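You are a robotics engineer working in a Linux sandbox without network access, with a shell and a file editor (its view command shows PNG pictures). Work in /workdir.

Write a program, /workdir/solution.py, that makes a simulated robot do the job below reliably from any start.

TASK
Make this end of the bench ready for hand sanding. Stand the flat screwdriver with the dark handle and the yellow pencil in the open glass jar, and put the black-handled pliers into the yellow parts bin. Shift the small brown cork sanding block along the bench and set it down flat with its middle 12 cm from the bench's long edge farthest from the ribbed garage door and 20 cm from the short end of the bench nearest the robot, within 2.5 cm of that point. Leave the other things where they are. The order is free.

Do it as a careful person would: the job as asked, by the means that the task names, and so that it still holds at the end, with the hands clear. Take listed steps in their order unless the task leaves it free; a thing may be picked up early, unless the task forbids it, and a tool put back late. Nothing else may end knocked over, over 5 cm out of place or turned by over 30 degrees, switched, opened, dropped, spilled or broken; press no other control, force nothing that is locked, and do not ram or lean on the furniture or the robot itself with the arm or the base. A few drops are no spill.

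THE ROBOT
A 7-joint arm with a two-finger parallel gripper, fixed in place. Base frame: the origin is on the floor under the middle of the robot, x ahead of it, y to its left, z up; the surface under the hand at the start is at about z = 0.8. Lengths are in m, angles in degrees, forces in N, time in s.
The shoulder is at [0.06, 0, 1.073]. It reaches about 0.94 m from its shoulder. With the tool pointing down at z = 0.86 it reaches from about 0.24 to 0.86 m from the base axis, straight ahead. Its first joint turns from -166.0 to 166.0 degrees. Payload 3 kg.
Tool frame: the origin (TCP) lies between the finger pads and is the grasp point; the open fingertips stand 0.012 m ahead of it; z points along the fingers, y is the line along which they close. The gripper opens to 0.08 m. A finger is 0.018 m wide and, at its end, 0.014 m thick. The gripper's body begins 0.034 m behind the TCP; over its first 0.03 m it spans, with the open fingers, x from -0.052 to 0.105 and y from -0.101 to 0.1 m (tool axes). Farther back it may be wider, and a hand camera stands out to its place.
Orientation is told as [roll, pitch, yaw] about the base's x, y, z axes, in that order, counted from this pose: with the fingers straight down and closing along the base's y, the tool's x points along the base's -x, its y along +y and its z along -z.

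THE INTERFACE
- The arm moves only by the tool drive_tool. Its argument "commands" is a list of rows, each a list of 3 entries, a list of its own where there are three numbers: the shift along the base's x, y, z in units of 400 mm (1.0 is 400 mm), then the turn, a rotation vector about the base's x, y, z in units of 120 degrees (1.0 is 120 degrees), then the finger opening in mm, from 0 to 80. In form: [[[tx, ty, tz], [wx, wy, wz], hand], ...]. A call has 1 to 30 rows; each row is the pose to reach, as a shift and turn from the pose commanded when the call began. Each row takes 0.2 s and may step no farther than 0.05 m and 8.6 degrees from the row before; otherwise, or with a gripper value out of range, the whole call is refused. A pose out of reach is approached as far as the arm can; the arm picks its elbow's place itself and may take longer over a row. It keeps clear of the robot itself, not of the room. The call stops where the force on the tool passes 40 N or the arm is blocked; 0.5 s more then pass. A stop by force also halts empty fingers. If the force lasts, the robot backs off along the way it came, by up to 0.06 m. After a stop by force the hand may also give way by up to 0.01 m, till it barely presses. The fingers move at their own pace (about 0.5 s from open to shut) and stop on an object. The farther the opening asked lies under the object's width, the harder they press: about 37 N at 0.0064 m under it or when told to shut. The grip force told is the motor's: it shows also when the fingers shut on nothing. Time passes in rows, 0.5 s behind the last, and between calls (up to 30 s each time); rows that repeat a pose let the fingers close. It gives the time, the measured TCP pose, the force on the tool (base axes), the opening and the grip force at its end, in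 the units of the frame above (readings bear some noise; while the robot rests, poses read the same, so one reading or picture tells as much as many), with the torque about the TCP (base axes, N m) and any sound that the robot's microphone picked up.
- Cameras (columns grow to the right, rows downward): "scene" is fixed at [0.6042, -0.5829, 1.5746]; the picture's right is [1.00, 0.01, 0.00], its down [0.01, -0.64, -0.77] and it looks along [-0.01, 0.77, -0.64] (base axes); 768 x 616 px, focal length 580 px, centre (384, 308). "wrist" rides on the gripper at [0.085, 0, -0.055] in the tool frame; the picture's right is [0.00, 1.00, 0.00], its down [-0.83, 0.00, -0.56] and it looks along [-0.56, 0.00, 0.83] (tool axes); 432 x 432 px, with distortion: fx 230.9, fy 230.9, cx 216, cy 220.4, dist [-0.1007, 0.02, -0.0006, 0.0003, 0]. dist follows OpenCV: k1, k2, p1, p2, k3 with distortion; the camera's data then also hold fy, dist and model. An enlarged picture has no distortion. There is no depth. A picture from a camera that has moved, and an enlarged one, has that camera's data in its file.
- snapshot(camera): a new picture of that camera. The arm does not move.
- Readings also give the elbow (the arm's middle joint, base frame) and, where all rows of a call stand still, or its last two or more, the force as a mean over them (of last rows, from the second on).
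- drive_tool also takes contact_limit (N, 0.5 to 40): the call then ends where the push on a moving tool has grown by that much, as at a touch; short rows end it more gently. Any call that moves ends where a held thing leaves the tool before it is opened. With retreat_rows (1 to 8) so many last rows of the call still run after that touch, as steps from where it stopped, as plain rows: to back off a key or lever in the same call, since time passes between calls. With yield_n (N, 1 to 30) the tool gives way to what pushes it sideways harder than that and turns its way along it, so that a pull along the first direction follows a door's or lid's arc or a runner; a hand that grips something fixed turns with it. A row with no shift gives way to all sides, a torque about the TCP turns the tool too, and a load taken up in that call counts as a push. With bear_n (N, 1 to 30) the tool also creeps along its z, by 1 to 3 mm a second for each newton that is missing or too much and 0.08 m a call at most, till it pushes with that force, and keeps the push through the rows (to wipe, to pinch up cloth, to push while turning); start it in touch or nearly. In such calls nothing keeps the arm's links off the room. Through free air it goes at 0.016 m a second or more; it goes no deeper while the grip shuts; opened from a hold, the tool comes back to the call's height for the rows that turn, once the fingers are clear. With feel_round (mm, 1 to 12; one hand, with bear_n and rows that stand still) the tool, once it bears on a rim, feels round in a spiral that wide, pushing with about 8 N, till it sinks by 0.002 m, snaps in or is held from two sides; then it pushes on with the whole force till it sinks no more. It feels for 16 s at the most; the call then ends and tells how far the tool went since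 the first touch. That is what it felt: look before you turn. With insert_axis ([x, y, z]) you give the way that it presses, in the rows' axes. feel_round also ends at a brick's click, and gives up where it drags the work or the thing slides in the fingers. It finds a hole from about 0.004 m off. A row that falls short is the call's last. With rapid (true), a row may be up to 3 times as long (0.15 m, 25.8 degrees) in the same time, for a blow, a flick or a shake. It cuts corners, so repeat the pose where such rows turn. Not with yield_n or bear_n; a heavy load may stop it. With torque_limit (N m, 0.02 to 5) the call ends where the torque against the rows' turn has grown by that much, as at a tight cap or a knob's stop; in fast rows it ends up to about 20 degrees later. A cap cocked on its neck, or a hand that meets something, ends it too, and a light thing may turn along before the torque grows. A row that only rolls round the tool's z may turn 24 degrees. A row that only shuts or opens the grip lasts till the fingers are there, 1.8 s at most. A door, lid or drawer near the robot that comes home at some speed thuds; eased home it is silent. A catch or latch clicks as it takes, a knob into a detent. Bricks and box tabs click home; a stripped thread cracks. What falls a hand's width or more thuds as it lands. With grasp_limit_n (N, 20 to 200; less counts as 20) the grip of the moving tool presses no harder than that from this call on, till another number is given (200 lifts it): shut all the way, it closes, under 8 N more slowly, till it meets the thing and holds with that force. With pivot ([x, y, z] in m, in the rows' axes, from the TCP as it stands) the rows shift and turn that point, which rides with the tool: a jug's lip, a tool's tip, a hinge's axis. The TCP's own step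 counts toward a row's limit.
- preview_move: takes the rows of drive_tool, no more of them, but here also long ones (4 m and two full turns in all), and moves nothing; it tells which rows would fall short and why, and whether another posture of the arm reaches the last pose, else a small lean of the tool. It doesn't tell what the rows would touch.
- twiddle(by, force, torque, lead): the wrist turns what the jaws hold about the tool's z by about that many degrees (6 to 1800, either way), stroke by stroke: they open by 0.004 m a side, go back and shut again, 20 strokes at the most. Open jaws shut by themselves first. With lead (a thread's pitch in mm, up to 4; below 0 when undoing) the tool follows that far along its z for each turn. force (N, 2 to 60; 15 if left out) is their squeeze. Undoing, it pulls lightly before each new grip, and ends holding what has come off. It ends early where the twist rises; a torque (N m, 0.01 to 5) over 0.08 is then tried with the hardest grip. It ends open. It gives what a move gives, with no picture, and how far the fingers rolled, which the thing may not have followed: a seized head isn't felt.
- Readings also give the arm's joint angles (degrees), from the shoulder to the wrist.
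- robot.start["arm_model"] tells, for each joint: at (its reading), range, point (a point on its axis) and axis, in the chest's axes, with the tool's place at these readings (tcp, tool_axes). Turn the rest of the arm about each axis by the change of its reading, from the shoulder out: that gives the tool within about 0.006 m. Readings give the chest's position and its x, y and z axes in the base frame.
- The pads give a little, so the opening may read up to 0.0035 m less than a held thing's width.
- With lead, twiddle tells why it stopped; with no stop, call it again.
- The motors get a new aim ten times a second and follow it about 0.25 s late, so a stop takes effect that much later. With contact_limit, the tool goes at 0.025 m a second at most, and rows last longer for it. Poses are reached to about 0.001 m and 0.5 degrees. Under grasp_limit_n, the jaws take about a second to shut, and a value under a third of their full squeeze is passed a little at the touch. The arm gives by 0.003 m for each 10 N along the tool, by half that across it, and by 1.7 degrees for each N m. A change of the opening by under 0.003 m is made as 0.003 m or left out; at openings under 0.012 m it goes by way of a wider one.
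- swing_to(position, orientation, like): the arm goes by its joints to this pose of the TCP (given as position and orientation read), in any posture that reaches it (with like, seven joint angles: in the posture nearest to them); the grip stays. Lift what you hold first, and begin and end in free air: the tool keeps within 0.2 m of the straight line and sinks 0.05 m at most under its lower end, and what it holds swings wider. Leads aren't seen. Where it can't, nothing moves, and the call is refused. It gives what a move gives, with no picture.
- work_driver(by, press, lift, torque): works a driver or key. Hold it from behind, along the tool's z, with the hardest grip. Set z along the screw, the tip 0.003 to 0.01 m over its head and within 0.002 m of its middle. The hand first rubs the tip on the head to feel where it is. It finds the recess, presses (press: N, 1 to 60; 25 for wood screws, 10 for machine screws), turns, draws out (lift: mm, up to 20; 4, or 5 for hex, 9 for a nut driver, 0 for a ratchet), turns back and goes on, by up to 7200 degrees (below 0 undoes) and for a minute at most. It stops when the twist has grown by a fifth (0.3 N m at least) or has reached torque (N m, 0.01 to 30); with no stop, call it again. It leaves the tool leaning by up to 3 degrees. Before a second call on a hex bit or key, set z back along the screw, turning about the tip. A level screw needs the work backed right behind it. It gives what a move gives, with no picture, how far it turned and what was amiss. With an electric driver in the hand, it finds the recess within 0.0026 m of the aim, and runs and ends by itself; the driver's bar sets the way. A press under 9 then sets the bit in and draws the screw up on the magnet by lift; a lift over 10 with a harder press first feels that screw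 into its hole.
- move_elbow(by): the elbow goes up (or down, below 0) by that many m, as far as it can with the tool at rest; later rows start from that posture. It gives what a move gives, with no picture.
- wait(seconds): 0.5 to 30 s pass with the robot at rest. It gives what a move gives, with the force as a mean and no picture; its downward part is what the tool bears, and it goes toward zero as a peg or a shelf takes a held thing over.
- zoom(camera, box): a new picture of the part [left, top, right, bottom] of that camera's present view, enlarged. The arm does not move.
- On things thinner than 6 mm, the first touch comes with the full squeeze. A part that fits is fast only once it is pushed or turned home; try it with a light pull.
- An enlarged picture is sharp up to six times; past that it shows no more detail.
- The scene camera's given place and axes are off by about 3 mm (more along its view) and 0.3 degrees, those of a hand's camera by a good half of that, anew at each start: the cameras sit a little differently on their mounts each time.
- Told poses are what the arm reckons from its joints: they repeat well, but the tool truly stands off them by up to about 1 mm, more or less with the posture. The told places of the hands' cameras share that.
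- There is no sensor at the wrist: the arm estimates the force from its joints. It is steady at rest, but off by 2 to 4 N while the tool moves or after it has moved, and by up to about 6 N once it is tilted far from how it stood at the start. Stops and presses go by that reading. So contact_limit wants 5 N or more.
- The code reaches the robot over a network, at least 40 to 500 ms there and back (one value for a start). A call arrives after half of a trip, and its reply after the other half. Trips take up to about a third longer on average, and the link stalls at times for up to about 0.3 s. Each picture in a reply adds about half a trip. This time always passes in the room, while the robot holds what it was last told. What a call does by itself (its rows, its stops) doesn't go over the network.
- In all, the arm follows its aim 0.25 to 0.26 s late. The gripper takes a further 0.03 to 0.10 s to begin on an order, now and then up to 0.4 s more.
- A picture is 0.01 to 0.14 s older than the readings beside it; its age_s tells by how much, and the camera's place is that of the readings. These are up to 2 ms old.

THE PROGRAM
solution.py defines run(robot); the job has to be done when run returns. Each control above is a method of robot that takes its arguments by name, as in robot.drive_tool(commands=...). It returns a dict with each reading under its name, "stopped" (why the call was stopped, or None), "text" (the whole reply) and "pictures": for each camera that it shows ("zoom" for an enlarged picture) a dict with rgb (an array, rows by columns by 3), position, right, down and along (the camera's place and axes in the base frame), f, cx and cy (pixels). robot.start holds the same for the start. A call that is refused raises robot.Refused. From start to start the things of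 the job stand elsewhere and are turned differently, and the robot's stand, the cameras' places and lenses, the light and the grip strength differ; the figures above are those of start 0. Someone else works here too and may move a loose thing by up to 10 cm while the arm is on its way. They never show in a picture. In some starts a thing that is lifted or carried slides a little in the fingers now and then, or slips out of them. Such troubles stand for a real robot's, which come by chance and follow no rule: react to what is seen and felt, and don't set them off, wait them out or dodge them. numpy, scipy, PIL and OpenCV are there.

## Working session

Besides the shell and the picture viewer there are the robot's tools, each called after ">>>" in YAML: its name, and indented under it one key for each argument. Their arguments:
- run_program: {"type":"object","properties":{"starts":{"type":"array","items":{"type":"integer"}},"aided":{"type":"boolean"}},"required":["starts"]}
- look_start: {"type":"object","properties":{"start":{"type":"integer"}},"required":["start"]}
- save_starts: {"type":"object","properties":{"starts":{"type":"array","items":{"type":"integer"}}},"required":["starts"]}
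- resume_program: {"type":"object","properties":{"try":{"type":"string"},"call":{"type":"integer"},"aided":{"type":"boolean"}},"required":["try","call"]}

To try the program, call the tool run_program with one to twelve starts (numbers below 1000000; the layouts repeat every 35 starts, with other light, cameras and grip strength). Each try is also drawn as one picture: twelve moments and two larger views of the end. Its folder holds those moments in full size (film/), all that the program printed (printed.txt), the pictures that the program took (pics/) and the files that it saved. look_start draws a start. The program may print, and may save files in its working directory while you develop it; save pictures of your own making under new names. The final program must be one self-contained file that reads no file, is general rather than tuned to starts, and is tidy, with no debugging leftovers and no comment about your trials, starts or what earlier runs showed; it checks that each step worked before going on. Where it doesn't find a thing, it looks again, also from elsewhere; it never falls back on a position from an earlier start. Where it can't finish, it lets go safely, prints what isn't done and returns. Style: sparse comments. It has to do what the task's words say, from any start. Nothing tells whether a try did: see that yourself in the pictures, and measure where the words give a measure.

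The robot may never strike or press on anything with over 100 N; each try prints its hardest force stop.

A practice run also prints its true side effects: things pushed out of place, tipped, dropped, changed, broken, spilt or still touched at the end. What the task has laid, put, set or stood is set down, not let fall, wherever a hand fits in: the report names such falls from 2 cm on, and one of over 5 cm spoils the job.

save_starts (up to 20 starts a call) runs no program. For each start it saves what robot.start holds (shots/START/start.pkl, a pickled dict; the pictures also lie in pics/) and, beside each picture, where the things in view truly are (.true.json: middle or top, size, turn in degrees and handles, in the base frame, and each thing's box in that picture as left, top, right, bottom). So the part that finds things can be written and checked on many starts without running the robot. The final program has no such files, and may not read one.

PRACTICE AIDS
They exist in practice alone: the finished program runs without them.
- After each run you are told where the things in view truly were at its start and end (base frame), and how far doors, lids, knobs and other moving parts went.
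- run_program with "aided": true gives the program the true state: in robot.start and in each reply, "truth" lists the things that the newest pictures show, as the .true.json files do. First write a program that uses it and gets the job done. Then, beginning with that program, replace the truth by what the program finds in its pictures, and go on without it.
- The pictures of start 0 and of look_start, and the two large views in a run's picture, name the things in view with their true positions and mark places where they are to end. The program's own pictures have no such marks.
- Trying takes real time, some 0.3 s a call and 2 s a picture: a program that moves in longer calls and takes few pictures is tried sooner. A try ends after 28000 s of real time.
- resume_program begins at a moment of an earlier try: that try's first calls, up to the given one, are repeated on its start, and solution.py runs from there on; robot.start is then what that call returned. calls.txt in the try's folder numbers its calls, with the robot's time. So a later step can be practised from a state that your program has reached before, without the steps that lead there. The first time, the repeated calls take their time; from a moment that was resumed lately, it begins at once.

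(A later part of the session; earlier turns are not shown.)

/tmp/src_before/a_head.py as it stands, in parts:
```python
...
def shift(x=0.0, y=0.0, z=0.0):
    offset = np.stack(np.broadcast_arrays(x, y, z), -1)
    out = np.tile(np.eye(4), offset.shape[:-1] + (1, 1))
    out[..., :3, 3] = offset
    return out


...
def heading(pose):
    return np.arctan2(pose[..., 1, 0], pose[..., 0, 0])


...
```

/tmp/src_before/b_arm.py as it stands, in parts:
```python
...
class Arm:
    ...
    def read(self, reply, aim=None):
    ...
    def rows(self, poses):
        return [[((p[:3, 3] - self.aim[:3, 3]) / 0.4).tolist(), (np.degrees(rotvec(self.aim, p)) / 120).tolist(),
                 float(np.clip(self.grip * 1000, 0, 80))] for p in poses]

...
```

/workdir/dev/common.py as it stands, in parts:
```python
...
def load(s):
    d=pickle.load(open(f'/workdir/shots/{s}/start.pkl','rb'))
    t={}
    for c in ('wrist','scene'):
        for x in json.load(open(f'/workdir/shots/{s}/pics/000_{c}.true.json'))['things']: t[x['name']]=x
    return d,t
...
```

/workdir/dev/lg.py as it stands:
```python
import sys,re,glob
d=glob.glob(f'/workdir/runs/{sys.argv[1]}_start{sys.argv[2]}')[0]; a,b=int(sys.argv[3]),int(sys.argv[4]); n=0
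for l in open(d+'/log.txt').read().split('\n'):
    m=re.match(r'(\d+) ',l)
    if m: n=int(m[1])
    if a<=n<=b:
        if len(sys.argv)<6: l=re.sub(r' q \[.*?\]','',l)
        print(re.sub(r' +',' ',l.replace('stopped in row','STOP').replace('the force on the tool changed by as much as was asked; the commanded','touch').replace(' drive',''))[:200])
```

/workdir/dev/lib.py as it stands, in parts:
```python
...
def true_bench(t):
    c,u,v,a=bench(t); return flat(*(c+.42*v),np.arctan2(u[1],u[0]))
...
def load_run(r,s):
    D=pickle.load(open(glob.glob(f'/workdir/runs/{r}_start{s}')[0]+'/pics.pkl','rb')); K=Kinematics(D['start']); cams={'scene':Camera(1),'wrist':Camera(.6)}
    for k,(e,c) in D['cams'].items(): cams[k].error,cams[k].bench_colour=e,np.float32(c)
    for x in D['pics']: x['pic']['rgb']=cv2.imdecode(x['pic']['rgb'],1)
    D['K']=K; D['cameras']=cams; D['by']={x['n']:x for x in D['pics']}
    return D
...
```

>>> run_program:
  starts: [92,93,94,95,96,97,98,99,100,101,102,103]
  aided: true

```text
start 92: the program ran to its end; ended at 304 s after 142 calls; force stops 0; side effects: none; picture: runs/017_start92/film.png
truly, at the start (base frame, m): flat screwdriver middle [0.518, 0.357, 0.813], turned -168.0 degrees; brush jar middle [0.796, 0.161, 0.879], turned 154.0 degrees; pencil middle [0.635, 0.297, 0.804], turned -122.0 degrees; pliers middle [0.305, 0.307, 0.808], turned -134.0 degrees; parts bin middle [0.733, -0.105, 0.862], turned -38.0 degrees; sanding block middle [0.635, 0.477, 0.815], turned -135.0 degrees; bench top top [1.315, 0.792, 0.8], turned -135.0 degrees; sheet sander switch middle [0.473, 0.075, 0.969], slid to 0.0 (shut 0.0, open 0.01); sheet sander middle [0.464, 0.074, 0.883], turned 7.0 degrees; front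 paper clamp middle [0.58, 0.112, 0.819], turned to -0.0 degrees (shut 0.0, open 70.0); rear paper clamp middle [0.401, 0.09, 0.819], turned to -0.0 degrees (shut 0.0, open 70.0)
truly, at the end (base frame, m): flat screwdriver middle [0.798, 0.16, 0.904], turned -87.0 degrees; brush jar middle [0.796, 0.161, 0.879], turned 155.0 degrees; pencil middle [0.796, 0.172, 0.873], turned 61.0 degrees; pliers middle [0.732, -0.097, 0.812], turned -123.0 degrees; parts bin middle [0.733, -0.105, 0.862], turned -38.0 degrees; sanding block middle [0.383, 0.284, 0.815], turned -135.0 degrees; sheet sander switch middle [0.473, 0.075, 0.969], slid to 0.0 (shut 0.0, open 0.01); rear paper clamp middle [0.401, 0.09, 0.819], turned to -0.0 degrees (shut 0.0, open 70.0); sheet sander middle [0.464, 0.074, 0.883], turned 7.0 degrees; front paper clamp middle [0.58, 0.112, 0.819], turned to -0.0 degrees (shut 0.0, open 70.0)
truly, parts that move: sheet sander switch slides from 0 (shut) to 10 (open) mm: 0 at the start, 0 to 0 on the way, 0 at the end; front paper clamp turns from 0 (shut) to 70 (open) degrees: -0 at the start, -0 to -0 on the way, -0 at the end; rear paper clamp turns from 0 (shut) to 70 (open) degrees: -0 at the start, -0 to -0 on the way, -0 at the end

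start 93: the program ran to its end; ended at 327 s after 175 calls; force stops 0; side effects: none; picture: runs/017_start93/film.png
truly, at the start (base frame, m): flat screwdriver middle [0.381, 0.414, 0.813], turned -33.0 degrees; brush jar middle [0.16, 0.569, 0.879], turned 7.0 degrees; pencil middle [0.341, 0.539, 0.804], turned 13.0 degrees; pliers middle [0.641, 0.322, 0.808], turned 147.0 degrees; parts bin middle [0.281, 0.758, 0.862], turned -68.0 degrees; sanding block middle [0.352, 0.296, 0.815], turned 0.0 degrees
truly, at the end (base frame, m): flat screwdriver middle [0.159, 0.569, 0.903], turned -171.0 degrees; brush jar middle [0.16, 0.569, 0.879], turned 7.0 degrees; pencil middle [0.16, 0.569, 0.864], turned -142.0 degrees; pliers middle [0.263, 0.743, 0.812], turned 21.0 degrees; parts bin middle [0.281, 0.758, 0.862], turned -68.0 degrees; sanding block middle [0.528, 0.369, 0.815], turned -180.0 degrees; sheet sander switch middle [0.613, 0.581, 0.969], slid to 0.0 (shut 0.0, open 0.01); rear paper clamp middle [0.653, 0.52, 0.819], turned to -0.0 degrees (shut 0.0, open 70.0); sheet sander middle [0.62, 0.575, 0.883], turned 142.0 degrees; front paper clamp middle [0.51, 0.631, 0.819], turned to -0.0 degrees (shut 0.0, open 70.0)
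truly, parts that move: sheet sander switch slides from 0 (shut) to 10 (open) mm: 0 at the start, 0 to 0 on the way, 0 at the end; rear paper clamp turns from 0 (shut) to 70 (open) degrees: -0 at the start, -0 to -0 on the way, -0 at the end; front paper clamp turns from 0 (shut) to 70 (open) degrees: -0 at the start, -0 to -0 on the way, -0 at the end

start 94: the program ran to its end; ended at 330 s after 153 calls; force stops 0; side effects: none; picture: runs/017_start94/film.png
truly, at the start (base frame, m): flat screwdriver middle [0.491, 0.094, 0.813], turned -78.0 degrees; brush jar middle [0.585, 0.444, 0.879], turned -124.0 degrees; pencil middle [0.551, 0.211, 0.804], turned -32.0 degrees; pliers middle [0.576, -0.107, 0.808], turned -64.0 degrees; parts bin middle [0.831, 0.39, 0.862], turned 143.0 degrees; sanding block middle [0.358, 0.241, 0.815], turned -45.0 degrees; bench top top [0.056, 0.891, 0.8], turned -45.0 degrees; long mitred rail middle [0.352, 0.445, 0.819], turned 43.0 degrees
truly, at the end (base frame, m): flat screwdriver middle [0.596, 0.431, 0.911], turned 117.0 degrees; brush jar middle [0.585, 0.444, 0.879], turned -124.0 degrees; pencil middle [0.581, 0.453, 0.872], turned 70.0 degrees; pliers middle [0.823, 0.387, 0.812], turned -158.0 degrees; parts bin middle [0.829, 0.389, 0.862], turned 143.0 degrees; sanding block middle [0.567, -0.042, 0.815], turned -46.0 degrees; bench top top [0.056, 0.891, 0.8], turned -45.0 degrees; sheet sander switch middle [0.773, 0.049, 0.969], slid to 0.0 (shut 0.0, open 0.01); rear paper clamp middle [0.758, -0.023, 0.819], turned to -0.0 degrees (shut 0.0, open 70.0); sheet sander middle [0.774, 0.04, 0.883], turned 97.0 degrees; front paper clamp middle [0.736, 0.157, 0.819], turned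 to -0.0 degrees (shut 0.0, open 70.0)
truly, parts that move: sheet sander switch slides from 0 (shut) to 10 (open) mm: 0 at the start, 0 to 0 on the way, 0 at the end; front paper clamp turns from 0 (shut) to 70 (open) degrees: -0 at the start, -0 to -0 on the way, -0 at the end; rear paper clamp turns from 0 (shut) to 70 (open) degrees: -0 at the start, -0 to -0 on the way, -0 at the end

start 95: the program ran to its end; ended at 414 s after 201 calls; force stops 0; side effects: none; picture: runs/017_start95/film.png
truly, at the start (base frame, m): flat screwdriver middle [0.279, 0.377, 0.813], turned -78.0 degrees; brush jar middle [0.396, 0.774, 0.879], turned -133.0 degrees; pencil middle [0.339, 0.494, 0.804], turned -32.0 degrees; pliers middle [0.334, 0.179, 0.808], turned 38.0 degrees; parts bin middle [0.669, 0.664, 0.862], turned -36.0 degrees; sanding block middle [0.161, 0.584, 0.815], turned -45.0 degrees; bench top top [-0.156, 1.174, 0.8], turned -45.0 degrees
truly, at the end (base frame, m): flat screwdriver middle [0.395, 0.774, 0.904], turned 119.0 degrees; brush jar middle [0.396, 0.774, 0.879], turned -133.0 degrees; pencil middle [0.402, 0.781, 0.872], turned 3.0 degrees; pliers middle [0.672, 0.669, 0.812], turned -150.0 degrees; parts bin middle [0.67, 0.664, 0.862], turned -36.0 degrees; sanding block middle [0.354, 0.24, 0.815], turned -45.0 degrees; bench top top [-0.156, 1.174, 0.8], turned -45.0 degrees; sheet sander switch middle [0.561, 0.332, 0.969], slid to 0.0 (shut 0.0, open 0.01); rear paper clamp middle [0.546, 0.26, 0.819], turned to -0.0 degrees (shut 0.0, open 70.0); sheet sander middle [0.562, 0.322, 0.883], turned 97.0 degrees; front paper clamp middle [0.524, 0.439, 0.819], turned to -0.0 degrees (shut 0.0, open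 70.0)
truly, parts that move: sheet sander switch slides from 0 (shut) to 10 (open) mm: 0 at the start, 0 to 0 on the way, 0 at the end; front paper clamp turns from 0 (shut) to 70 (open) degrees: -0 at the start, -0 to -0 on the way, -0 at the end; rear paper clamp turns from 0 (shut) to 70 (open) degrees: -0 at the start, -0 to -0 on the way, -0 at the end

start 96: the program ran to its end; ended at 921 s after 776 calls; force stops 0; side effects: none; picture: runs/017_start96/film.png
truly, at the start (base frame, m): flat screwdriver middle [0.164, 0.569, 0.813], turned -123.0 degrees; brush jar middle [0.371, 0.764, 0.879], turned -33.0 degrees; pencil middle [0.289, 0.609, 0.804], turned -77.0 degrees; pliers middle [0.146, 0.343, 0.808], turned 90.0 degrees; parts bin middle [0.737, 0.528, 0.862], turned -121.0 degrees; sanding block middle [0.191, 0.778, 0.815], turned -90.0 degrees
truly, at the end (base frame, m): flat screwdriver middle [0.164, 0.569, 0.813], turned -123.0 degrees; brush jar middle [0.371, 0.764, 0.879], turned -33.0 degrees; pencil middle [0.289, 0.609, 0.804], turned -77.0 degrees; pliers middle [0.146, 0.343, 0.808], turned 90.0 degrees; parts bin middle [0.737, 0.528, 0.862], turned -121.0 degrees; sanding block middle [0.191, 0.778, 0.815], turned -90.0 degrees
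pencil: the hand did not get to its place: it found no way there; nothing moved
pencil: the hand did not get to its place: it found no way there; nothing moved
pliers: the hand did not get to its place: it found no way there; nothing moved
pliers: the hand did not get to its place: it found no way there; nothing moved
screwdriver: the hand did not get to its place: it found no way there; nothing moved
screwdriver: the hand did not get to its place: it found no way there; nothing moved
pencil: the hand did not get to its place: it found no way there; nothing moved
pencil: the hand did not get to its place: it found no way there; nothing moved
pliers: the hand did not get to its place: it found no way there; nothing moved
pliers: the hand did not get to its place: it found no way there; nothing moved
screwdriver: the hand did not get to its place: it found no way there; nothing moved
screwdriver: the hand did not get to its place: it found no way there; nothing moved
block: found no way to bring the block to its place
block: found no way to bring the block to its place
pencil: the hand did not get to its place: it found no way there; nothing moved
pencil: the hand did not get to its place: it found no way there; nothing moved
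pliers: the hand did not get to its place: it found no way there; nothing moved
pliers: the hand did not get to its place: it found no way there; nothing moved
screwdriver: the hand did not get to its place: it found no way there; nothing moved
screwdriver: the hand did not get to its place: it found no way there; nothing moved
block: found no way to bring the block to its place
block: found no way to bring the block to its place
block: found no way to bring the block to its place
block: found no way to bring the block to its place
Not done: the pencil.
Not done: the pliers.
Not done: the screwdriver.
Not done: the block.

start 97: the program ran to its end; ended at 345 s after 180 calls; force stops 1, the hardest at 40 N; side effects: none; picture: runs/017_start97/film.png
truly, at the start (base frame, m): flat screwdriver middle [0.264, 0.569, 0.813], turned -123.0 degrees; brush jar middle [0.415, 0.79, 0.879], turned -156.0 degrees; pencil middle [0.389, 0.609, 0.804], turned -77.0 degrees; pliers middle [0.17, 0.293, 0.808], turned 23.0 degrees; parts bin middle [0.801, 0.5, 0.862], turned 113.0 degrees; sanding block middle [0.164, 0.762, 0.815], turned -90.0 degrees; sheet sander switch middle [0.431, 0.337, 0.969], slid to 0.0 (shut 0.0, open 0.01); sheet sander middle [0.425, 0.33, 0.883], turned 52.0 degrees; rear paper clamp middle [0.37, 0.297, 0.819], turned to -0.0 degrees (shut 0.0, open 70.0)
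truly, at the end (base frame, m): flat screwdriver middle [0.412, 0.801, 0.909], turned -83.0 degrees; brush jar middle [0.415, 0.79, 0.879], turned -156.0 degrees; pencil middle [0.42, 0.799, 0.872], turned -57.0 degrees; pliers middle [0.829, 0.496, 0.812], turned -169.0 degrees; parts bin middle [0.802, 0.501, 0.862], turned 113.0 degrees; sanding block middle [0.221, 0.421, 0.815], turned -90.0 degrees; sheet sander switch middle [0.431, 0.337, 0.969], slid to 0.0 (shut 0.0, open 0.01); rear paper clamp middle [0.37, 0.297, 0.819], turned to -0.0 degrees (shut 0.0, open 70.0); sheet sander middle [0.425, 0.33, 0.883], turned 52.0 degrees; front paper clamp middle [0.481, 0.44, 0.819], turned to -0.0 degrees (shut 0.0, open 70.0)
truly, parts that move: sheet sander switch slides from 0 (shut) to 10 (open) mm: 0 at the start, 0 to 0 on the way, 0 at the end; rear paper clamp turns from 0 (shut) to 70 (open) degrees: -0 at the start, -0 to -0 on the way, -0 at the end; front paper clamp turns from 0 (shut) to 70 (open) degrees: -0 at the start, -0 to -0 on the way, -0 at the end

start 98: the program ran to its end; ended at 257 s after 147 calls; force stops 0; side effects: none; picture: runs/017_start98/film.png
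truly, at the start (base frame, m): flat screwdriver middle [0.138, 0.447, 0.813], turned -78.0 degrees; brush jar middle [0.307, 0.844, 0.879], turned -40.0 degrees; pencil middle [0.198, 0.564, 0.804], turned -32.0 degrees; pliers middle [0.26, 0.197, 0.808], turned -79.0 degrees; parts bin middle [0.559, 0.712, 0.862], turned -161.0 degrees; sanding block middle [0.011, 0.399, 0.815], turned -45.0 degrees; sheet sander switch middle [0.42, 0.402, 0.969], slid to 0.0 (shut 0.0, open 0.01); sheet sander middle [0.421, 0.393, 0.883], turned 97.0 degrees; rear paper clamp middle [0.405, 0.33, 0.819], turned to -0.0 degrees (shut 0.0, open 70.0)
truly, at the end (base frame, m): flat screwdriver middle [0.307, 0.843, 0.904], turned -84.0 degrees; brush jar middle [0.307, 0.844, 0.879], turned -39.0 degrees; pencil middle [0.316, 0.855, 0.875], turned 7.0 degrees; parts bin middle [0.56, 0.712, 0.862], turned -162.0 degrees; sanding block middle [0.211, 0.312, 0.815], turned -45.0 degrees; sheet sander switch middle [0.42, 0.402, 0.969], slid to 0.0 (shut 0.0, open 0.01); rear paper clamp middle [0.405, 0.33, 0.819], turned to -0.0 degrees (shut 0.0, open 70.0); sheet sander middle [0.421, 0.393, 0.883], turned 97.0 degrees; front paper clamp middle [0.383, 0.51, 0.819], turned to -0.0 degrees (shut 0.0, open 70.0)
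truly, parts that move: sheet sander switch slides from 0 (shut) to 10 (open) mm: 0 at the start, 0 to 0 on the way, 0 at the end; rear paper clamp turns from 0 (shut) to 70 (open) degrees: -0 at the start, -0 to -0 on the way, -0 at the end; front paper clamp turns from 0 (shut) to 70 (open) degrees: -0 at the start, -0 to -0 on the way, -0 at the end

start 99: the program ran to its end; ended at 459 s after 193 calls; force stops 0; side effects: none; picture: runs/017_start99/film.png
truly, at the start (base frame, m): flat screwdriver middle [0.518, 0.428, 0.813], turned -168.0 degrees; brush jar middle [0.769, 0.451, 0.879], turned -101.0 degrees; pencil middle [0.635, 0.368, 0.804], turned -122.0 degrees; pliers middle [0.216, 0.327, 0.808], turned 42.0 degrees; parts bin middle [0.8, 0.036, 0.862], turned -59.0 degrees; sanding block middle [0.58, 0.639, 0.815], turned -135.0 degrees; sheet sander switch middle [0.473, 0.146, 0.969], slid to 0.0 (shut 0.0, open 0.01); sheet sander middle [0.464, 0.145, 0.883], turned 7.0 degrees; rear paper clamp middle [0.401, 0.161, 0.819], turned to -0.0 degrees (shut 0.0, open 70.0); front paper clamp middle [0.58, 0.183, 0.819], turned to -0.0 degrees (shut 0.0, open 70.0)
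truly, at the end (base frame, m): flat screwdriver middle [0.767, 0.451, 0.904], turned 89.0 degrees; brush jar middle [0.769, 0.451, 0.879], turned -101.0 degrees; pencil middle [0.777, 0.454, 0.873], turned -49.0 degrees; pliers middle [0.799, 0.042, 0.812], turned -149.0 degrees; parts bin middle [0.799, 0.035, 0.862], turned -59.0 degrees; sanding block middle [0.384, 0.353, 0.815], turned 45.0 degrees; sheet sander switch middle [0.473, 0.146, 0.969], slid to 0.0 (shut 0.0, open 0.01); rear paper clamp middle [0.401, 0.161, 0.819], turned to -0.0 degrees (shut 0.0, open 70.0); sheet sander middle [0.464, 0.145, 0.883], turned 7.0 degrees; front paper clamp middle [0.58, 0.183, 0.819], turned to -0.0 degrees (shut 0.0, open 70.0)
truly, parts that move: sheet sander switch slides from 0 (shut) to 10 (open) mm: 0 at the start, 0 to 0 on the way, 0 at the end; rear paper clamp turns from 0 (shut) to 70 (open) degrees: -0 at the start, -0 to -0 on the way, -0 at the end; front paper clamp turns from 0 (shut) to 70 (open) degrees: -0 at the start, -0 to -0 on the way, -0 at the end

start 100: the program ran to its end; ended at 388 s after 156 calls; force stops 0; side effects: none; picture: runs/017_start100/film.png
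truly, at the start (base frame, m): flat screwdriver middle [0.569, 0.236, 0.813], turned 147.0 degrees; brush jar middle [0.743, -0.174, 0.879], turned -123.0 degrees; pencil middle [0.609, 0.111, 0.804], turned -167.0 degrees; pliers middle [0.325, 0.364, 0.808], turned -21.0 degrees; parts bin middle [0.382, -0.219, 0.862], turned -6.0 degrees; sanding block middle [0.592, 0.369, 0.815], turned 180.0 degrees; bench top top [1.44, -0.021, 0.8], turned 180.0 degrees; sheet sander switch middle [0.337, 0.069, 0.969], slid to 0.0 (shut 0.0, open 0.01); sheet sander middle [0.33, 0.074, 0.883], turned -38.0 degrees; front paper clamp middle [0.44, 0.019, 0.819], turned to -0.0 degrees (shut 0.0, open 70.0); rear paper clamp middle [0.297, 0.13, 0.819], turned to -0.0 degrees (shut 0.0, open 70.0)
truly, at the end (base frame, m): flat screwdriver middle [0.743, -0.175, 0.903], turned -92.0 degrees; brush jar middle [0.743, -0.174, 0.879], turned -122.0 degrees; pencil middle [0.734, -0.192, 0.869], turned -122.0 degrees; pliers middle [0.389, -0.221, 0.812], turned 86.0 degrees; parts bin middle [0.382, -0.217, 0.862], turned -6.0 degrees; sanding block middle [0.422, 0.279, 0.815], turned 180.0 degrees; sheet sander switch middle [0.337, 0.069, 0.969], slid to 0.0 (shut 0.0, open 0.01); rear paper clamp middle [0.297, 0.13, 0.819], turned to -0.0 degrees (shut 0.0, open 70.0); sheet sander middle [0.33, 0.074, 0.883], turned -38.0 degrees; front paper clamp middle [0.44, 0.019, 0.819], turned to -0.0 degrees (shut 0.0, open 70.0)
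truly, parts that move: sheet sander switch slides from 0 (shut) to 10 (open) mm: 0 at the start, 0 to 0 on the way, 0 at the end; front paper clamp turns from 0 (shut) to 70 (open) degrees: -0 at the start, -0 to -0 on the way, -0 at the end; rear paper clamp turns from 0 (shut) to 70 (open) degrees: -0 at the start, -0 to -0 on the way, -0 at the end

start 101: the program ran to its end; ended at 450 s after 233 calls; force stops 0; side effects: none; picture: runs/017_start101/film.png
truly, at the start (base frame, m): flat screwdriver middle [0.114, 0.619, 0.813], turned -123.0 degrees; brush jar middle [0.384, 0.802, 0.879], turned 41.0 degrees; pencil middle [0.239, 0.659, 0.804], turned -77.0 degrees; pliers middle [0.062, 0.381, 0.808], turned -105.0 degrees; parts bin middle [0.667, 0.503, 0.862], turned -20.0 degrees; sanding block middle [0.232, 0.821, 0.815], turned -90.0 degrees; bench top top [0.37, 1.49, 0.8], turned -90.0 degrees; sheet sander switch middle [0.281, 0.387, 0.969], slid to 0.0 (shut 0.0, open 0.01); sheet sander middle [0.275, 0.38, 0.883], turned 52.0 degrees; rear paper clamp middle [0.22, 0.347, 0.819], turned to -0.0 degrees (shut 0.0, open 70.0)
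truly, at the end (base frame, m): flat screwdriver middle [0.385, 0.801, 0.904], turned -60.0 degrees; brush jar middle [0.384, 0.802, 0.879], turned 41.0 degrees; pencil middle [0.391, 0.817, 0.875], turned -29.0 degrees; pliers middle [0.669, 0.5, 0.812], turned -106.0 degrees; parts bin middle [0.667, 0.502, 0.862], turned -20.0 degrees; sanding block middle [0.073, 0.471, 0.815], turned 91.0 degrees; bench top top [0.37, 1.49, 0.8], turned -90.0 degrees; sheet sander switch middle [0.281, 0.387, 0.969], slid to 0.0 (shut 0.0, open 0.01); sheet sander middle [0.275, 0.38, 0.883], turned 52.0 degrees; rear paper clamp middle [0.22, 0.347, 0.819], turned to -0.0 degrees (shut 0.0, open 70.0); front paper clamp middle [0.331, 0.49, 0.819], turned to -0.0 degrees (shut 0.0, open 70.0)
truly, parts that move: sheet sander switch slides from 0 (shut) to 10 (open) mm: 0 at the start, 0 to 0 on the way, 0 at the end; rear paper clamp turns from 0 (shut) to 70 (open) degrees: -0 at the start, -0 to -0 on the way, -0 at the end; front paper clamp turns from 0 (shut) to 70 (open) degrees: -0 at the start, -0 to -0 on the way, -0 at the end
screwdriver: the screwdriver slipped out of the fingers
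block: found no way to bring the block to its place

start 102: the program ran to its end; ended at 332 s after 182 calls; force stops 0; side effects: none; picture: runs/017_start102/film.png
truly, at the start (base frame, m): flat screwdriver middle [0.414, 0.019, 0.813], turned -123.0 degrees; brush jar middle [0.746, 0.193, 0.879], turned 107.0 degrees; pencil middle [0.539, 0.059, 0.804], turned -77.0 degrees; pliers middle [0.287, -0.218, 0.808], turned -70.0 degrees; parts bin middle [0.904, -0.041, 0.862], turned -167.0 degrees; sanding block middle [0.393, 0.192, 0.815], turned -90.0 degrees; bench top top [0.67, 0.89, 0.8], turned -90.0 degrees
truly, at the end (base frame, m): flat screwdriver middle [0.748, 0.192, 0.904], turned -74.0 degrees; brush jar middle [0.746, 0.193, 0.879], turned 107.0 degrees; pencil middle [0.744, 0.203, 0.873], turned 24.0 degrees; pliers middle [0.899, -0.026, 0.812], turned 135.0 degrees; parts bin middle [0.904, -0.041, 0.862], turned -167.0 degrees; sanding block middle [0.37, -0.128, 0.815], turned 90.0 degrees; bench top top [0.67, 0.89, 0.8], turned -90.0 degrees; sheet sander switch middle [0.581, -0.213, 0.969], slid to 0.0 (shut 0.0, open 0.01); rear paper clamp middle [0.52, -0.253, 0.819], turned to -0.0 degrees (shut 0.0, open 70.0); sheet sander middle [0.575, -0.22, 0.883], turned 52.0 degrees; front paper clamp middle [0.631, -0.11, 0.819], turned to -0.0 degrees (shut 0.0, open 70.0)
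truly, parts that move: sheet sander switch slides from 0 (shut) to 10 (open) mm: 0 at the start, 0 to 0 on the way, 0 at the end; front paper clamp turns from 0 (shut) to 70 (open) degrees: -0 at the start, -0 to -0 on the way, -0 at the end; rear paper clamp turns from 0 (shut) to 70 (open) degrees: -0 at the start, -0 to -0 on the way, -0 at the end

start 103: the program ran to its end; ended at 265 s after 144 calls; force stops 0; side effects: none; picture: runs/017_start103/film.png
truly, at the start (base frame, m): flat screwdriver middle [0.114, 0.619, 0.813], turned -123.0 degrees; brush jar middle [0.459, 0.831, 0.879], turned 51.0 degrees; pencil middle [0.239, 0.659, 0.804], turned -77.0 degrees; pliers middle [0.049, 0.333, 0.808], turned -63.0 degrees; parts bin middle [0.681, 0.508, 0.862], turned -58.0 degrees; sanding block middle [0.115, 0.836, 0.815], turned -90.0 degrees; sheet sander switch middle [0.281, 0.387, 0.969], slid to 0.0 (shut 0.0, open 0.01); sheet sander middle [0.275, 0.38, 0.883], turned 52.0 degrees
truly, at the end (base frame, m): flat screwdriver middle [0.458, 0.835, 0.904], turned 33.0 degrees; brush jar middle [0.459, 0.831, 0.879], turned 51.0 degrees; pencil middle [0.474, 0.832, 0.868], turned -4.0 degrees; parts bin middle [0.691, 0.51, 0.862], turned -59.0 degrees; sanding block middle [0.07, 0.47, 0.815], turned 90.0 degrees; rear paper clamp middle [0.22, 0.347, 0.819], turned to -0.0 degrees (shut 0.0, open 70.0); sheet sander middle [0.275, 0.38, 0.883], turned 52.0 degrees; front paper clamp middle [0.331, 0.49, 0.819], turned to -0.0 degrees (shut 0.0, open 70.0)
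truly, parts that move: sheet sander switch slides from 0 (shut) to 10 (open) mm: 0 at the start, 0 to 0 on the way, 0 at the end; front paper clamp turns from 0 (shut) to 70 (open) degrees: -0 at the start, -0 to -0 on the way, -0 at the end; rear paper clamp turns from 0 (shut) to 70 (open) degrees: -0 at the start, -0 to -0 on the way, -0 at the end
```

```bash
cd /workdir/dev; python3 sum.py 017 | cut -c1-700 | grep -v "found no way there" | head -70
```

```text
017_start92 SURVEY FAKE T:pen P (g4 l0) C 0.68 FAKE T:pli FAKE P (g5 l1) [drop 42 t1] C 0.058 FAKE T:scr P (g1 l2) C 0.42 T:blo L  cpu 69 MB 234
017_start93 SURVEY FAKE T:pen L {34 [-0 0 9] 0 -> [-3 0 7] 0} T:pen P (g1 l1) C 0.76 FAKE T:pli FAKE P (g6 l0) [drop 41 t1] C 0.043 FAKE T:scr {129 [65 -0 41] 33 -> [57 0 49] 33} P {133 [57 0 49] 33 -> [57 0 42] 33} (g1 l7) C 0.52 T:blo L  cpu 57 MB 227
017_start94 SURVEY FAKE T:pen FAKE P (g4 l0) C 0.64 FAKE T:pli FAKE P {77 [-64 -0 25] 165 -> [-64 -0 24] 168} (g7 l1) [drop 53 t1] C 0.046 T:scr P (g1 l1) C 0.47 T:blo L  cpu 69 MB 232
017_start95 SURVEY FAKE T:pen FAKE P (g3 l1) C 0.84 FAKE T:pli L T:pli L T:pli {119 [-62 -0 25] 165 -> [-63 -0 23] 169} FAKE P (g8 l2) <132 pliers 31> C 0.064 T:scr P (g1 l4) C 0.03 0.35 FAKE T:blo L  cpu 64 MB 231
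017_start96 SURVEY T:pen 
    ASIDE SURVEY T:pen 
    ASIDE SURVEY FAKE T:pli 
    ASIDE SURVEY T:pli 
    ASIDE SURVEY FAKE T:scr 
    ASIDE SURVEY T:scr 
    ASIDE SURVEY T:pen 
    ASIDE SURVEY T:pen 
    ASIDE SURVEY T:pli 
    ASIDE SURVEY T:pli 
    ASIDE SURVEY T:scr 
    ASIDE SURVEY T:scr 
    ASIDE SURVEY FAKE T:blo 
    !!360 PRINT block: found no way to bring the block to its place
    ASIDE SURVEY T:blo 
    !!386 PRINT block: found no way to bring the block to its place
    ASIDE SURVEY T:pen 
    ASIDE SURVEY T:pen 
    ASIDE SURVEY T:pli 
    ASIDE SURVEY T:pli 
    ASIDE SURVEY T:scr 
    ASIDE SURVEY T:scr 
    ASIDE SURVEY T:blo 
    !!580 PRINT block: found no way to bring the block to its place
    ASIDE SURVEY T:blo 
    !!606 PRINT block: found no way to bring the block to its place
    ASIDE SURVEY T:blo 
    !!632 PRINT block: found no way to bring the block to its place
    ASIDE SURVEY T:blo 
    !!658 PRINT block: found no way to bring the block to its place
    ASIDE 
    !!658 PRINT Not done: the pencil.
    
    !!658 PRINT Not done: the pliers.
    
    !!658 PRINT Not done: the screwdriver.
    
    !!658 PRINT Not done: the block.
     cpu 384 MB 314
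017_start97 SURVEY FAKE T:pen P (g4 l0) C 0.57 FAKE T:pli 
    ##59  op 0.0756  stopped in row 9: the force on the tool passed its limit at 40 N (the readings are from af 
    L T:pli FAKE P {96 [-66  0  6] -180 -> [-68  0 10] 178} {101 [-68  0 10] 178 -> [-65  0 14] 174} (g9 l7) <108 pliers 46> C 0.024 FAKE T:scr P (g1 l5) C 0.2 0.47 FAKE T:blo L  cpu 52 MB 238
017_start98 SURVEY T:pen FAKE P (g3 l1) C 0.84 FAKE T:pli FAKE P (g8 l1) <76 pliers 35> C 0.041 FAKE T:scr P (g1 l5) C 0.39 T:blo L  cpu 52 MB 226
017_start99 SURVEY FAKE T:pen L T:pen P (g2 l1) C 0.75 T:pli L {91 [-15  0  3] -160 -> [-17  0  1] -156} T:pli P (g6 l1) [drop 46 t1] C 0.022 T:scr P (g2 l1) C 0.66 FAKE T:blo L  cpu 72 MB 231
017_start100 SURVEY FAKE T:pen FAKE P (g1 l0) C 0.79 FAKE T:pli P {72 [46 -0 52] 42 -> [32 -0 62] 57} (g6 l0) [drop 41 t1] C 0.050 FAKE T:scr P (g1 l1) C 0.19 0.36 FAKE T:blo L  cpu 63 MB 231
017_start101 SURVEY T:pen L T:pen FAKE P {77 [36 0 54] 45 -> [30 0 56] 45} (g2 l1) C 0.72 FAKE T:pli FAKE P {110 [54 -0 41] 30 -> [49 -0 51] 38} (g6 l2) [drop 49 t1] C 0.010 0.052 FAKE T:scr 
    ##146  op 0.0 screwdriver t5 inhand [ 52.  -2. 102.] stopped in row 4: the held thing left the tool; the commanded pose is now the measured one 
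    
    !!147 PRINT screwdriver: the screwdriver slipped out of the fingers
    ASIDE SURVEY T:scr P (g2 l4) C 0.59 FAKE T:blo 
    !!187 PRINT block: found no way to bring the block to its place
    ASIDE SURVEY T:blo {218 [-28  7 37] 150 -> [-25  6 32] 150} L {222 [-25  6 32] 150 -> [-28  6 35] 150}  cpu 97 MB 251
017_start102 SURVEY FAKE T:pen FAKE P (g4 l1) C 0.71 FAKE T:pli {66 [-16  0  3] -160 -> [-17  0 21] 161} L T:pli {95 [-63  0 25] 165 -> [-62  0 23] 167} FAKE P {101 [-62  0 23] 167 -> [-61  0 25] 166} (g7 l1) [drop 53 t1] C 0.059 FAKE T:scr P {134 [73 0 22] 18 -> [76 0 19] 18} (g1 l5) C 0.69 FAKE T:blo L  cpu 64 MB 237
017_start103 SURVEY FAKE T:pen FAKE P (g5 l1) C 0.72 T:pli {63 [46 -0 52] 41 -> [-6 -0 68] 92} FAKE P <75 parts bin 10> (g6 l0) [drop 42 t1] C 0.039 T:scr P (g2 l0) C 0.64 FAKE T:blo L {134 [ 7 -0 17] -30 -> [ 6 -0 14] -30}  cpu 54 MB 228
```

```bash
cd /workdir/dev; python3 lg.py 017 96 0 70 q | cut -c1-190 | head -70
```

```text
== survey cpu 0
3 4.5 [-0.059, 0.445, 1.19] q [-6, -84, 50, 113, 66, 125, 47] F 0.8 op 0.0799 
4 wait 5.6 [-0.059, 0.445, 1.19] q [-6, -84, 50, 113, 66, 125, 47] F 1.0 op 0.0799 
5 6.4 [-0.059, 0.445, 1.19] q [-6, -84, 50, 113, 66, 125, 47] F 0.8 op 0.0799 
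6 wait 7.6 [-0.059, 0.445, 1.19] q [-6, -84, 50, 113, 66, 125, 47] F 1.0 op 0.0799 
9 9.4 [-0.059, 0.445, 1.19] q [-6, -84, 50, 113, 66, 125, 47] F 0.9 op 0.0799 
10 wait 10.6 [-0.059, 0.445, 1.19] q [-6, -84, 50, 113, 66, 125, 47] F 0.9 op 0.0799 
11 11.5 [-0.059, 0.445, 1.19] q [-6, -84, 50, 113, 66, 125, 47] F 0.9 op 0.0799 
12 wait 12.7 [-0.059, 0.445, 1.19] q [-6, -84, 50, 113, 66, 125, 47] F 0.8 op 0.0799 
15 14.6 [-0.059, 0.445, 1.19] q [-6, -84, 50, 113, 66, 125, 47] F 0.9 op 0.0799 
16 wait 15.7 [-0.059, 0.445, 1.19] q [-6, -84, 50, 113, 66, 125, 47] F 0.9 op 0.0799 
17 16.5 [-0.059, 0.445, 1.19] q [-6, -84, 50, 113, 66, 125, 47] F 1.0 op 0.0799 
18 wait 17.7 [-0.059, 0.445, 1.19] q [-6, -84, 50, 113, 66, 125, 47] F 0.9 op 0.0799 
21 19.5 [-0.059, 0.445, 1.19] q [-6, -84, 50, 113, 66, 125, 47] F 1.0 op 0.0799 
22 wait 20.7 [-0.059, 0.445, 1.19] q [-6, -84, 50, 113, 66, 125, 47] F 0.8 op 0.0799 
23 21.5 [-0.059, 0.445, 1.19] q [-6, -84, 50, 113, 66, 125, 47] F 0.9 op 0.0799 
24 wait 22.7 [-0.059, 0.445, 1.19] q [-6, -84, 50, 113, 66, 125, 47] F 0.9 op 0.0799 
 see bin [0.734 0.53 0.8 ] 148 err [-3. 2.] [0.7]
 see sander [0.325 0.333 0.8 ] 52 [0.37]
 see jar [0.371 0.766 0.8 ] 90 err [0. 2.] [0.64]
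 see block [0.192 0.78 0.8 ] 90 err [1. 2.] [0.89]
 see screwdriver [0.165 0.57 0.812] -123 err [1. 1.] [0.39]
 see pliers [0.139 0.344 0.808] 89 err [-7. 1.] [0.57]
 see pencil [0.292 0.612 0.804] -167 err [3. 3.] [0.9]
== take pencil cpu 26
27 50.5 [-0.059, 0.445, 1.19] q [-6, -84, 50, 113, 66, 125, 46] F 0.8 op 0.0264 
28 wait 51.7 [-0.059, 0.445, 1.19] q [-6, -84, 50, 113, 66, 125, 46] F 0.8 op 0.0264 
29 52.5 [-0.059, 0.445, 1.19] q [-6, -84, 50, 113, 66, 125, 46] F 0.7 op 0.0264 
30 wait 53.7 [-0.059, 0.445, 1.19] q [-6, -84, 50, 113, 66, 125, 46] F 0.9 op 0.0264 
PRINT pencil: the hand did not get to its place: it found no way there; nothing moved
== put_aside cpu 28
== survey cpu 28
31 55.1 [-0.059, 0.445, 1.19] q [-6, -84, 50, 113, 66, 125, 46] F 0.8 op 0.0264 
32 wait 56.2 [-0.059, 0.445, 1.19] q [-6, -84, 50, 113, 66, 125, 46] F 0.8 op 0.0264 
33 57.1 [-0.059, 0.445, 1.19] q [-6, -84, 50, 113, 66, 125, 46] F 0.8 op 0.0264 
34 wait 58.2 [-0.059, 0.445, 1.19] q [-6, -84, 50, 113, 66, 125, 46] F 0.8 op 0.0264 
37 60.0 [-0.059, 0.445, 1.19] q [-6, -84, 50, 113, 66, 125, 46] F 0.8 op 0.0264 
38 wait 61.2 [-0.059, 0.445, 1.19] q [-6, -84, 50, 113, 66, 125, 46] F 0.9 op 0.0264 
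39 62.0 [-0.059, 0.445, 1.19] q [-6, -84, 50, 113, 66, 125, 46] F 0.9 op 0.0264 
40 wait 63.1 [-0.059, 0.445, 1.19] q [-6, -84, 50, 113, 66, 125, 46] F 0.7 op 0.0264 
43 65.0 [-0.059, 0.445, 1.19] q [-6, -84, 50, 113, 66, 125, 46] F 0.9 op 0.0264 
44 wait 66.1 [-0.059, 0.445, 1.19] q [-6, -84, 50, 113, 66, 125, 46] F 0.9 op 0.0264 
45 67.0 [-0.059, 0.445, 1.19] q [-6, -84, 50, 113, 66, 125, 46] F 0.8 op 0.0264 
46 wait 68.1 [-0.059, 0.445, 1.19] q [-6, -84, 50, 113, 66, 125, 46] F 0.7 op 0.0264 
49 69.9 [-0.059, 0.445, 1.19] q [-6, -84, 50, 113, 66, 125, 46] F 0.7 op 0.0264 
50 wait 71.1 [-0.059, 0.445, 1.19] q [-6, -84, 50, 113, 66, 125, 46] F 0.8 op 0.0264 
51 71.9 [-0.059, 0.445, 1.19] q [-6, -84, 50, 113, 66, 125, 46] F 0.9 op 0.0264 
52 wait 73.1 [-0.059, 0.445, 1.19] q [-6, -84, 50, 113, 66, 125, 46] F 0.9 op 0.0264 
 see bin [0.735 0.529 0.8 ] 147 err [-2. 1.] [0.72]
 see sander [0.325 0.333 0.8 ] 52 [0.34]
 see jar [0.371 0.766 0.8 ] 90 err [0. 2.] [0.58]
 see block [0.191 0.78 0.8 ] 90 err [0. 2.] [0.89]
 see screwdriver [0.735 0.817 0.812] -93 err [571. 248.] [0.45]
 see pliers [0.139 0.344 0.808] 90 err [-7. 1.] [0.59]
 see pencil [0.291 0.612 0.804] -167 err [2. 3.] [0.9]
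== take pencil cpu 46
55 94.7 [-0.059, 0.445, 1.19] q [-6, -84, 50, 113, 66, 125, 46] F 0.8 op 0.0264 
56 wait 95.8 [-0.059, 0.445, 1.19] q [-6, -84, 50, 113, 66, 125, 46] F 0.8 op 0.0264 
57 96.6 [-0.059, 0.445, 1.19] q [-6, -84, 50, 113, 66, 125, 46] F 0.9 op 0.0264 
58 wait 97.8 [-0.059, 0.445, 1.19] q [-6, -84, 50, 113, 66, 125, 46] F 0.9 op 0.0264 
PRINT pencil: the hand did not get to its place: it found no way there; nothing moved
== put_aside cpu 49
== survey cpu 49
59 99.2 [-0.059, 0.445, 1.19] q [-6, -84, 50, 113, 66, 125, 46] F 0.8 op 0.0264 
60 wait 100.3 [-0.059, 0.445, 1.19] q [-6, -84, 50, 113, 66, 125, 46] F 0.9 op 0.0264 
61 101.1 [-0.059, 0.445, 1.19] q [-6, -84, 50, 113, 66, 125, 46] F 0.8 op 0.0264 
62 wait 102.3 [-0.059, 0.445, 1.19] q [-6, -84, 50, 113, 66, 125, 46] F 0.8 op 0.0264 
65 104.1 [-0.059, 0.445, 1.19] q [-6, -84, 50, 113, 66, 125, 46] F 0.8 op 0.0264 
66 wait 105.2 [-0.059, 0.445, 1.19] q [-6, -84, 50, 113, 66, 125, 46] F 0.9 op 0.0264 
67 106.1 [-0.059, 0.445, 1.19] q [-6, -84, 50, 113, 66, 125, 46] F 1.0 op 0.0264 
```

```bash
cd /workdir/dev; head -12 ../runs/017_start96/calls.txt | cut -c1-250; cat > t_96.py <<'E'
from lib import *
D=load_run('017',96); S=D['start']; print(S['position'],S['orientation'],S['joint angles'],S['elbow']); print(S['arm_model']['range'])
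print(D['bench'][:2,3],np.degrees(heading(D['bench'])), true_bench(load(26)[1])[:2,3])
for s in range(35):
    d,t=load(s); print(s,np.round(d['position'],2),np.round(d['orientation']),np.round(d['joint angles']).astype(int))
E
python3 t_96.py
```

```text
1 0.1 s snapshot
2 0.4 s snapshot
3 4.5 s drive_tool
4 5.6 s wait
5 6.4 s drive_tool
6 7.6 s wait
7 7.9 s snapshot
8 8.1 s zoom
9 9.4 s drive_tool
10 10.6 s wait
11 11.5 s drive_tool
12 12.7 s wait
[-0.1305, 0.3891, 1.1966] [0.0, 0.0, -0.1] [39.5, -49.3, 52.8, 121.2, 37.3, 93.2, 82.6] [-0.142, -0.0812, 1.3171]
[[-164.0, 164.0], [-99.0, 99.0], [-164.0, 164.0], [6.0, 174.0], [-164.0, 164.0], [-33.0, 179.0], [-209.0, 119.0]]
[0.4175 0.2222] 90.0 [0.4203 0.2203]
0 [0.42 0.35 1.24] [0. 0. 0.] [ 44 -11   1 106   0  84  44]
1 [0.2  0.4  1.28] [0. 0. 0.] [ 68 -24   2 113   1  91  70]
2 [0.36 0.25 1.22] [ 0. -0. -0.] [ 34 -30   4 126   2  84  38]
3 [0.37 0.26 1.21] [0. 0. 0.] [ 35 -27   4 125   2  82  38]
4 [0.38 0.17 1.19] [0. 0. 0.] [ 24 -36   4 136   2  80  27]
5 [ 0.5  -0.02  1.18] [ 0. -0.  0.] [  0 -22  -2 126  -1  76  -2]
6 [0.14 0.45 1.21] [ 0.  0. -0.] [ 77 -19   2 119   1  80  79]
7 [0.19 0.44 1.18] [0. 0. 0.] [ 71 -19   2 124   1  76  73]
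8 [0.17 0.42 1.18] [0. 0. 0.] [ 73 -23   2 127   1  76  74]
9 [0.38 0.15 1.25] [0. 0. 0.] [ 18 -36   5 126   3  90  22]
10 [ 0.5  -0.24  1.23] [0. 0. 0.] [  3 -13 -28 108  -6  84 -24]
11 [ 0.44 -0.22  1.24] [-0.  0.  0.] [-27 -21  -2 117  -1  84 -29]
12 [ 0.23 -0.45  1.2 ] [ 0.  0. -0.] [-66 -15  -2 116  -1  79 -68]
13 [ 0.35 -0.23  1.19] [0. 0. 0.] [-28 -34  -8 133  -4  81 -33]
14 [0.35 0.28 1.19] [0. 0. 0.] [ 40 -29   3 130   2  79  43]
15 [ 0.39 -0.1   1.21] [-0.  0.  0.] [ -9 -39  -6 134  -4  85 -13]
16 [ 0.13 -0.43  1.17] [0. 0. 0.] [-77 -22  -3 127  -1  76 -80]
17 [0.44 0.2  1.25] [-0.  0.  0.] [ 24 -23   3 115   1  87  26]
18 [0.35 0.4  1.25] [0. 0. 0.] [ 53 -11   1 104   0  86  54]
19 [ 0.55 -0.02  1.21] [0. 0. 0.] [ -1 -12  -1 111   0  81  -2]
20 [0.18 0.46 1.18] [ 0. -0.  0.] [ 74 -16   1 120   0  76  75]
21 [ 0.37 -0.2   1.23] [0. 0. 0.] [-27 -33  -4 127  -2  86 -30]
22 [0.22 0.33 1.21] [0. 0. 0.] [ 80 -37 -12 131  -7  85  72]
23 [0.41 0.17 1.18] [0. 0. 0.] [ 22 -31   3 133   2  78  25]
24 [0.45 0.09 1.22] [-0.  0.  0.] [  9 -29   3 125   1  84  12]
25 [0.3  0.23 1.24] [ 0. -0.  0.] [ 36 -40   5 130   3  89  40]
26 [0.24 0.37 1.25] [0. 0. 0.] [ 60 -27   3 120   1  87  63]
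27 [-0.05  0.51  1.19] [0. 0. 0.] [ 46 -14  50 110  11  79  93]
28 [0.38 0.27 1.26] [-0.  0.  0.] [ 36 -24   3 115   1  89  39]
29 [0.45 0.29 1.19] [0. 0. 0.] [ 35 -14   1 116   0  78  36]
30 [0.43 0.03 1.22] [ 0. -0. -0.] [  1 -34   3 130   2  84   3]
31 [-0.04  0.4   1.23] [0. 0. 0.] [ 74 -28  23 120  11  86  94]
32 [0.45 0.11 1.17] [ 0.  0. -0.] [ 13 -28   2 132   1  76  15]
33 [0.33 0.43 1.27] [0. 0. 0.] [56 -8  2 97  0 90 58]
34 [ 0.44 -0.14  1.24] [0. 0. 0.] [-16 -27  -3 122  -1  85 -18]
```

View /workdir/runs/017_start96/film.png

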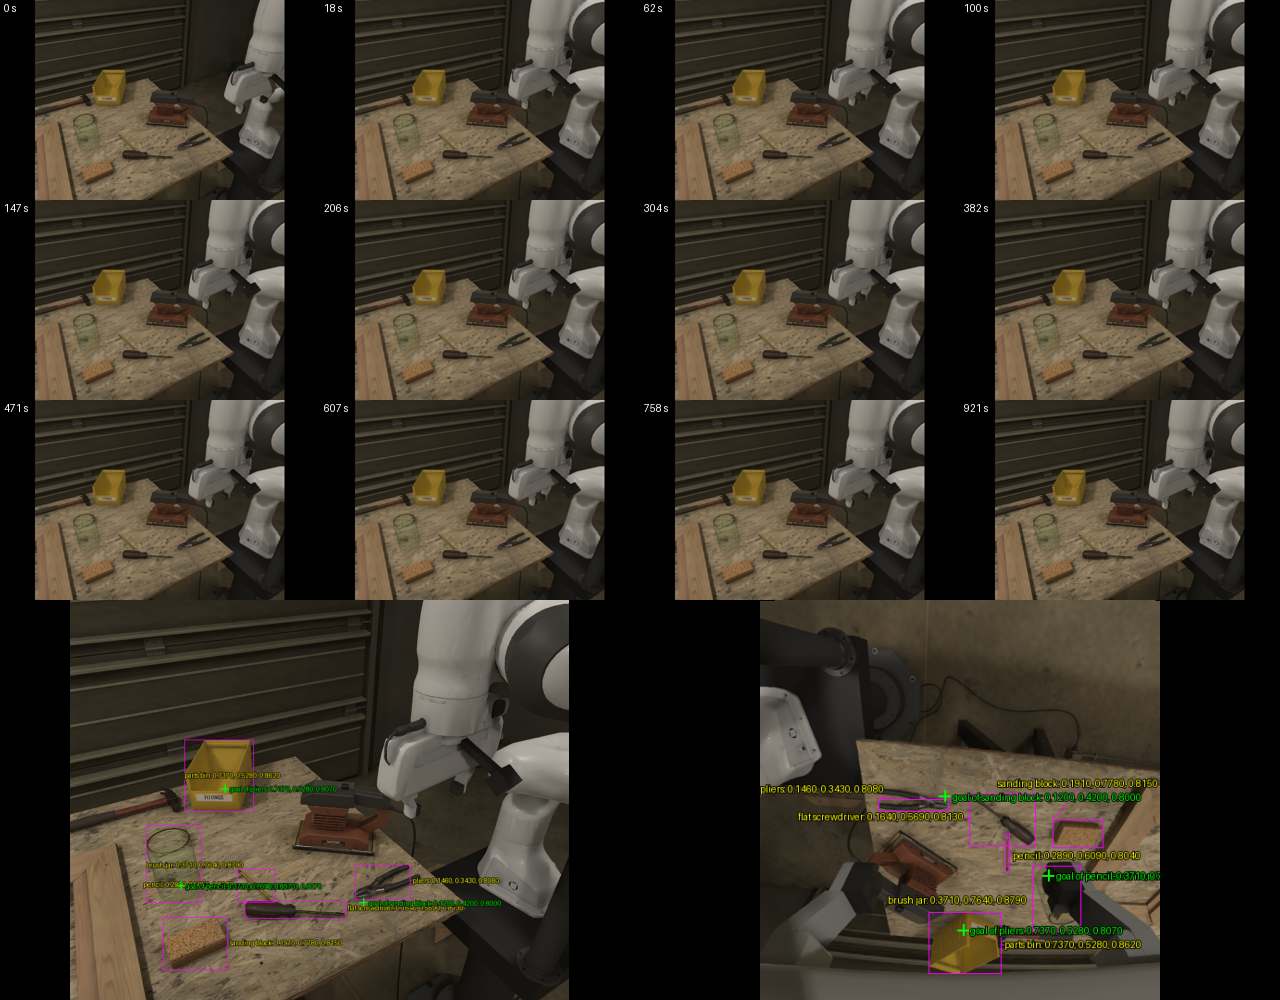

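```bash
cd /workdir; cat src/a_head.py src/b_arm.py > solution.py; cat >> solution.py <<'E'

def run(robot):
    arm=Arm(robot)
    def show(tag,r): print(tag,r['time'],np.round(r['position'],3),np.round(r['joint angles']),'elbow',r['elbow'],r['stopped'],'|',r['text'][-260:].replace('\n',' ') if tag.startswith('!') else '',flush=True); arm.read(r)
    show('start',robot.start)
    print(robot.preview_move(commands=arm.rows([shift(z=.04)@arm.aim]))['text'])
    print(robot.preview_move(commands=arm.rows([shift(x=.04)@arm.aim]))['text'])
    r=robot.move_elbow(by=.25); print(r['text'][:500]); show('elbow',r)
    show('elbow',robot.move_elbow(by=.15))
    show('x',robot.drive_tool(commands=arm.rows([shift(x=.03*k)@arm.aim for k in range(1,9)])))
    show('elbow',robot.move_elbow(by=.15))
E
```

```text
(no output)
```

>>> resume_program:
  try: "017_start96"
  call: 6
  aided: true

```text
start 96: the program ran to its end; ended at 12 s after 6 calls; force stops 0; side effects: none; picture: runs/018_start96/film.png
truly, at the start (base frame, m): flat screwdriver middle [0.164, 0.569, 0.813], turned -123.0 degrees; brush jar middle [0.371, 0.764, 0.879], turned -33.0 degrees; pencil middle [0.289, 0.609, 0.804], turned -77.0 degrees; pliers middle [0.146, 0.343, 0.808], turned 90.0 degrees; parts bin middle [0.737, 0.528, 0.862], turned -121.0 degrees; sanding block middle [0.191, 0.778, 0.815], turned -90.0 degrees
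truly, at the end (base frame, m): flat screwdriver middle [0.164, 0.569, 0.813], turned -123.0 degrees; brush jar middle [0.371, 0.764, 0.879], turned -33.0 degrees; pencil middle [0.289, 0.609, 0.804], turned -77.0 degrees; pliers middle [0.146, 0.343, 0.808], turned 90.0 degrees; parts bin middle [0.737, 0.528, 0.862], turned -121.0 degrees; sanding block middle [0.191, 0.778, 0.815], turned -90.0 degrees
start 7.6 [-0.059  0.445  1.19 ] [ -6. -84.  50. 113.  66. 125.  47.] elbow [-0.239, 0.0971, 1.1609] None | 
would fall short: row 1 (row 1: the arm would meet the robot's body; short by 0.04 m and 0.0 degrees; no clear posture reaches the last pose from here; it does with the tool turned by [-15.0, -1.0, 1.0] degrees about the base axes)
would fall short: row 1 (row 1: the arm would meet the robot's body; short by 0.04 m and 0.0 degrees; another posture of the arm reaches the last pose)
time: 8.8
position: [-0.0588, 0.445, 1.1899]
orientation: [-0.7, 2.1, 4.9]
wrist_force: [-0.7, 1.8, 0.9]
ft_torque: [-0.23, -0.16, 0.13]
opening: 0.0799
grasp_force: 0.0
joint angles: [-6.5, -83.6, 49.9, 112.8, 66.4, 125.2, 46.7]
elbow: [-0.239, 0.0971, 1.1609]
out of reach, approached as far as the arm can: row 1
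chest position: [-0.0, 0.0, 1.073]
chest axes: [[1.0, 0.0, 0.0], [0.0, 1.0, 0.0], [0.0, 0.0, 1.0]]
elbow 8.8 [-0.059  0.445  1.19 ] [ -6. -84.  50. 113.  66. 125.  47.] elbow [-0.239, 0.0971, 1.1609] None | 
elbow 9.7 [-0.059  0.445  1.19 ] [ -6. -84.  50. 113.  66. 125.  47.] elbow [-0.239, 0.0971, 1.1609] None | 
x 10.6 [-0.059  0.445  1.19 ] [ -6. -84.  50. 113.  66. 125.  47.] elbow [-0.239, 0.0971, 1.1609] None | 
elbow 11.6 [-0.059  0.445  1.19 ] [ -6. -84.  50. 113.  66. 125.  47.] elbow [-0.239, 0.0971, 1.1609] None |
```

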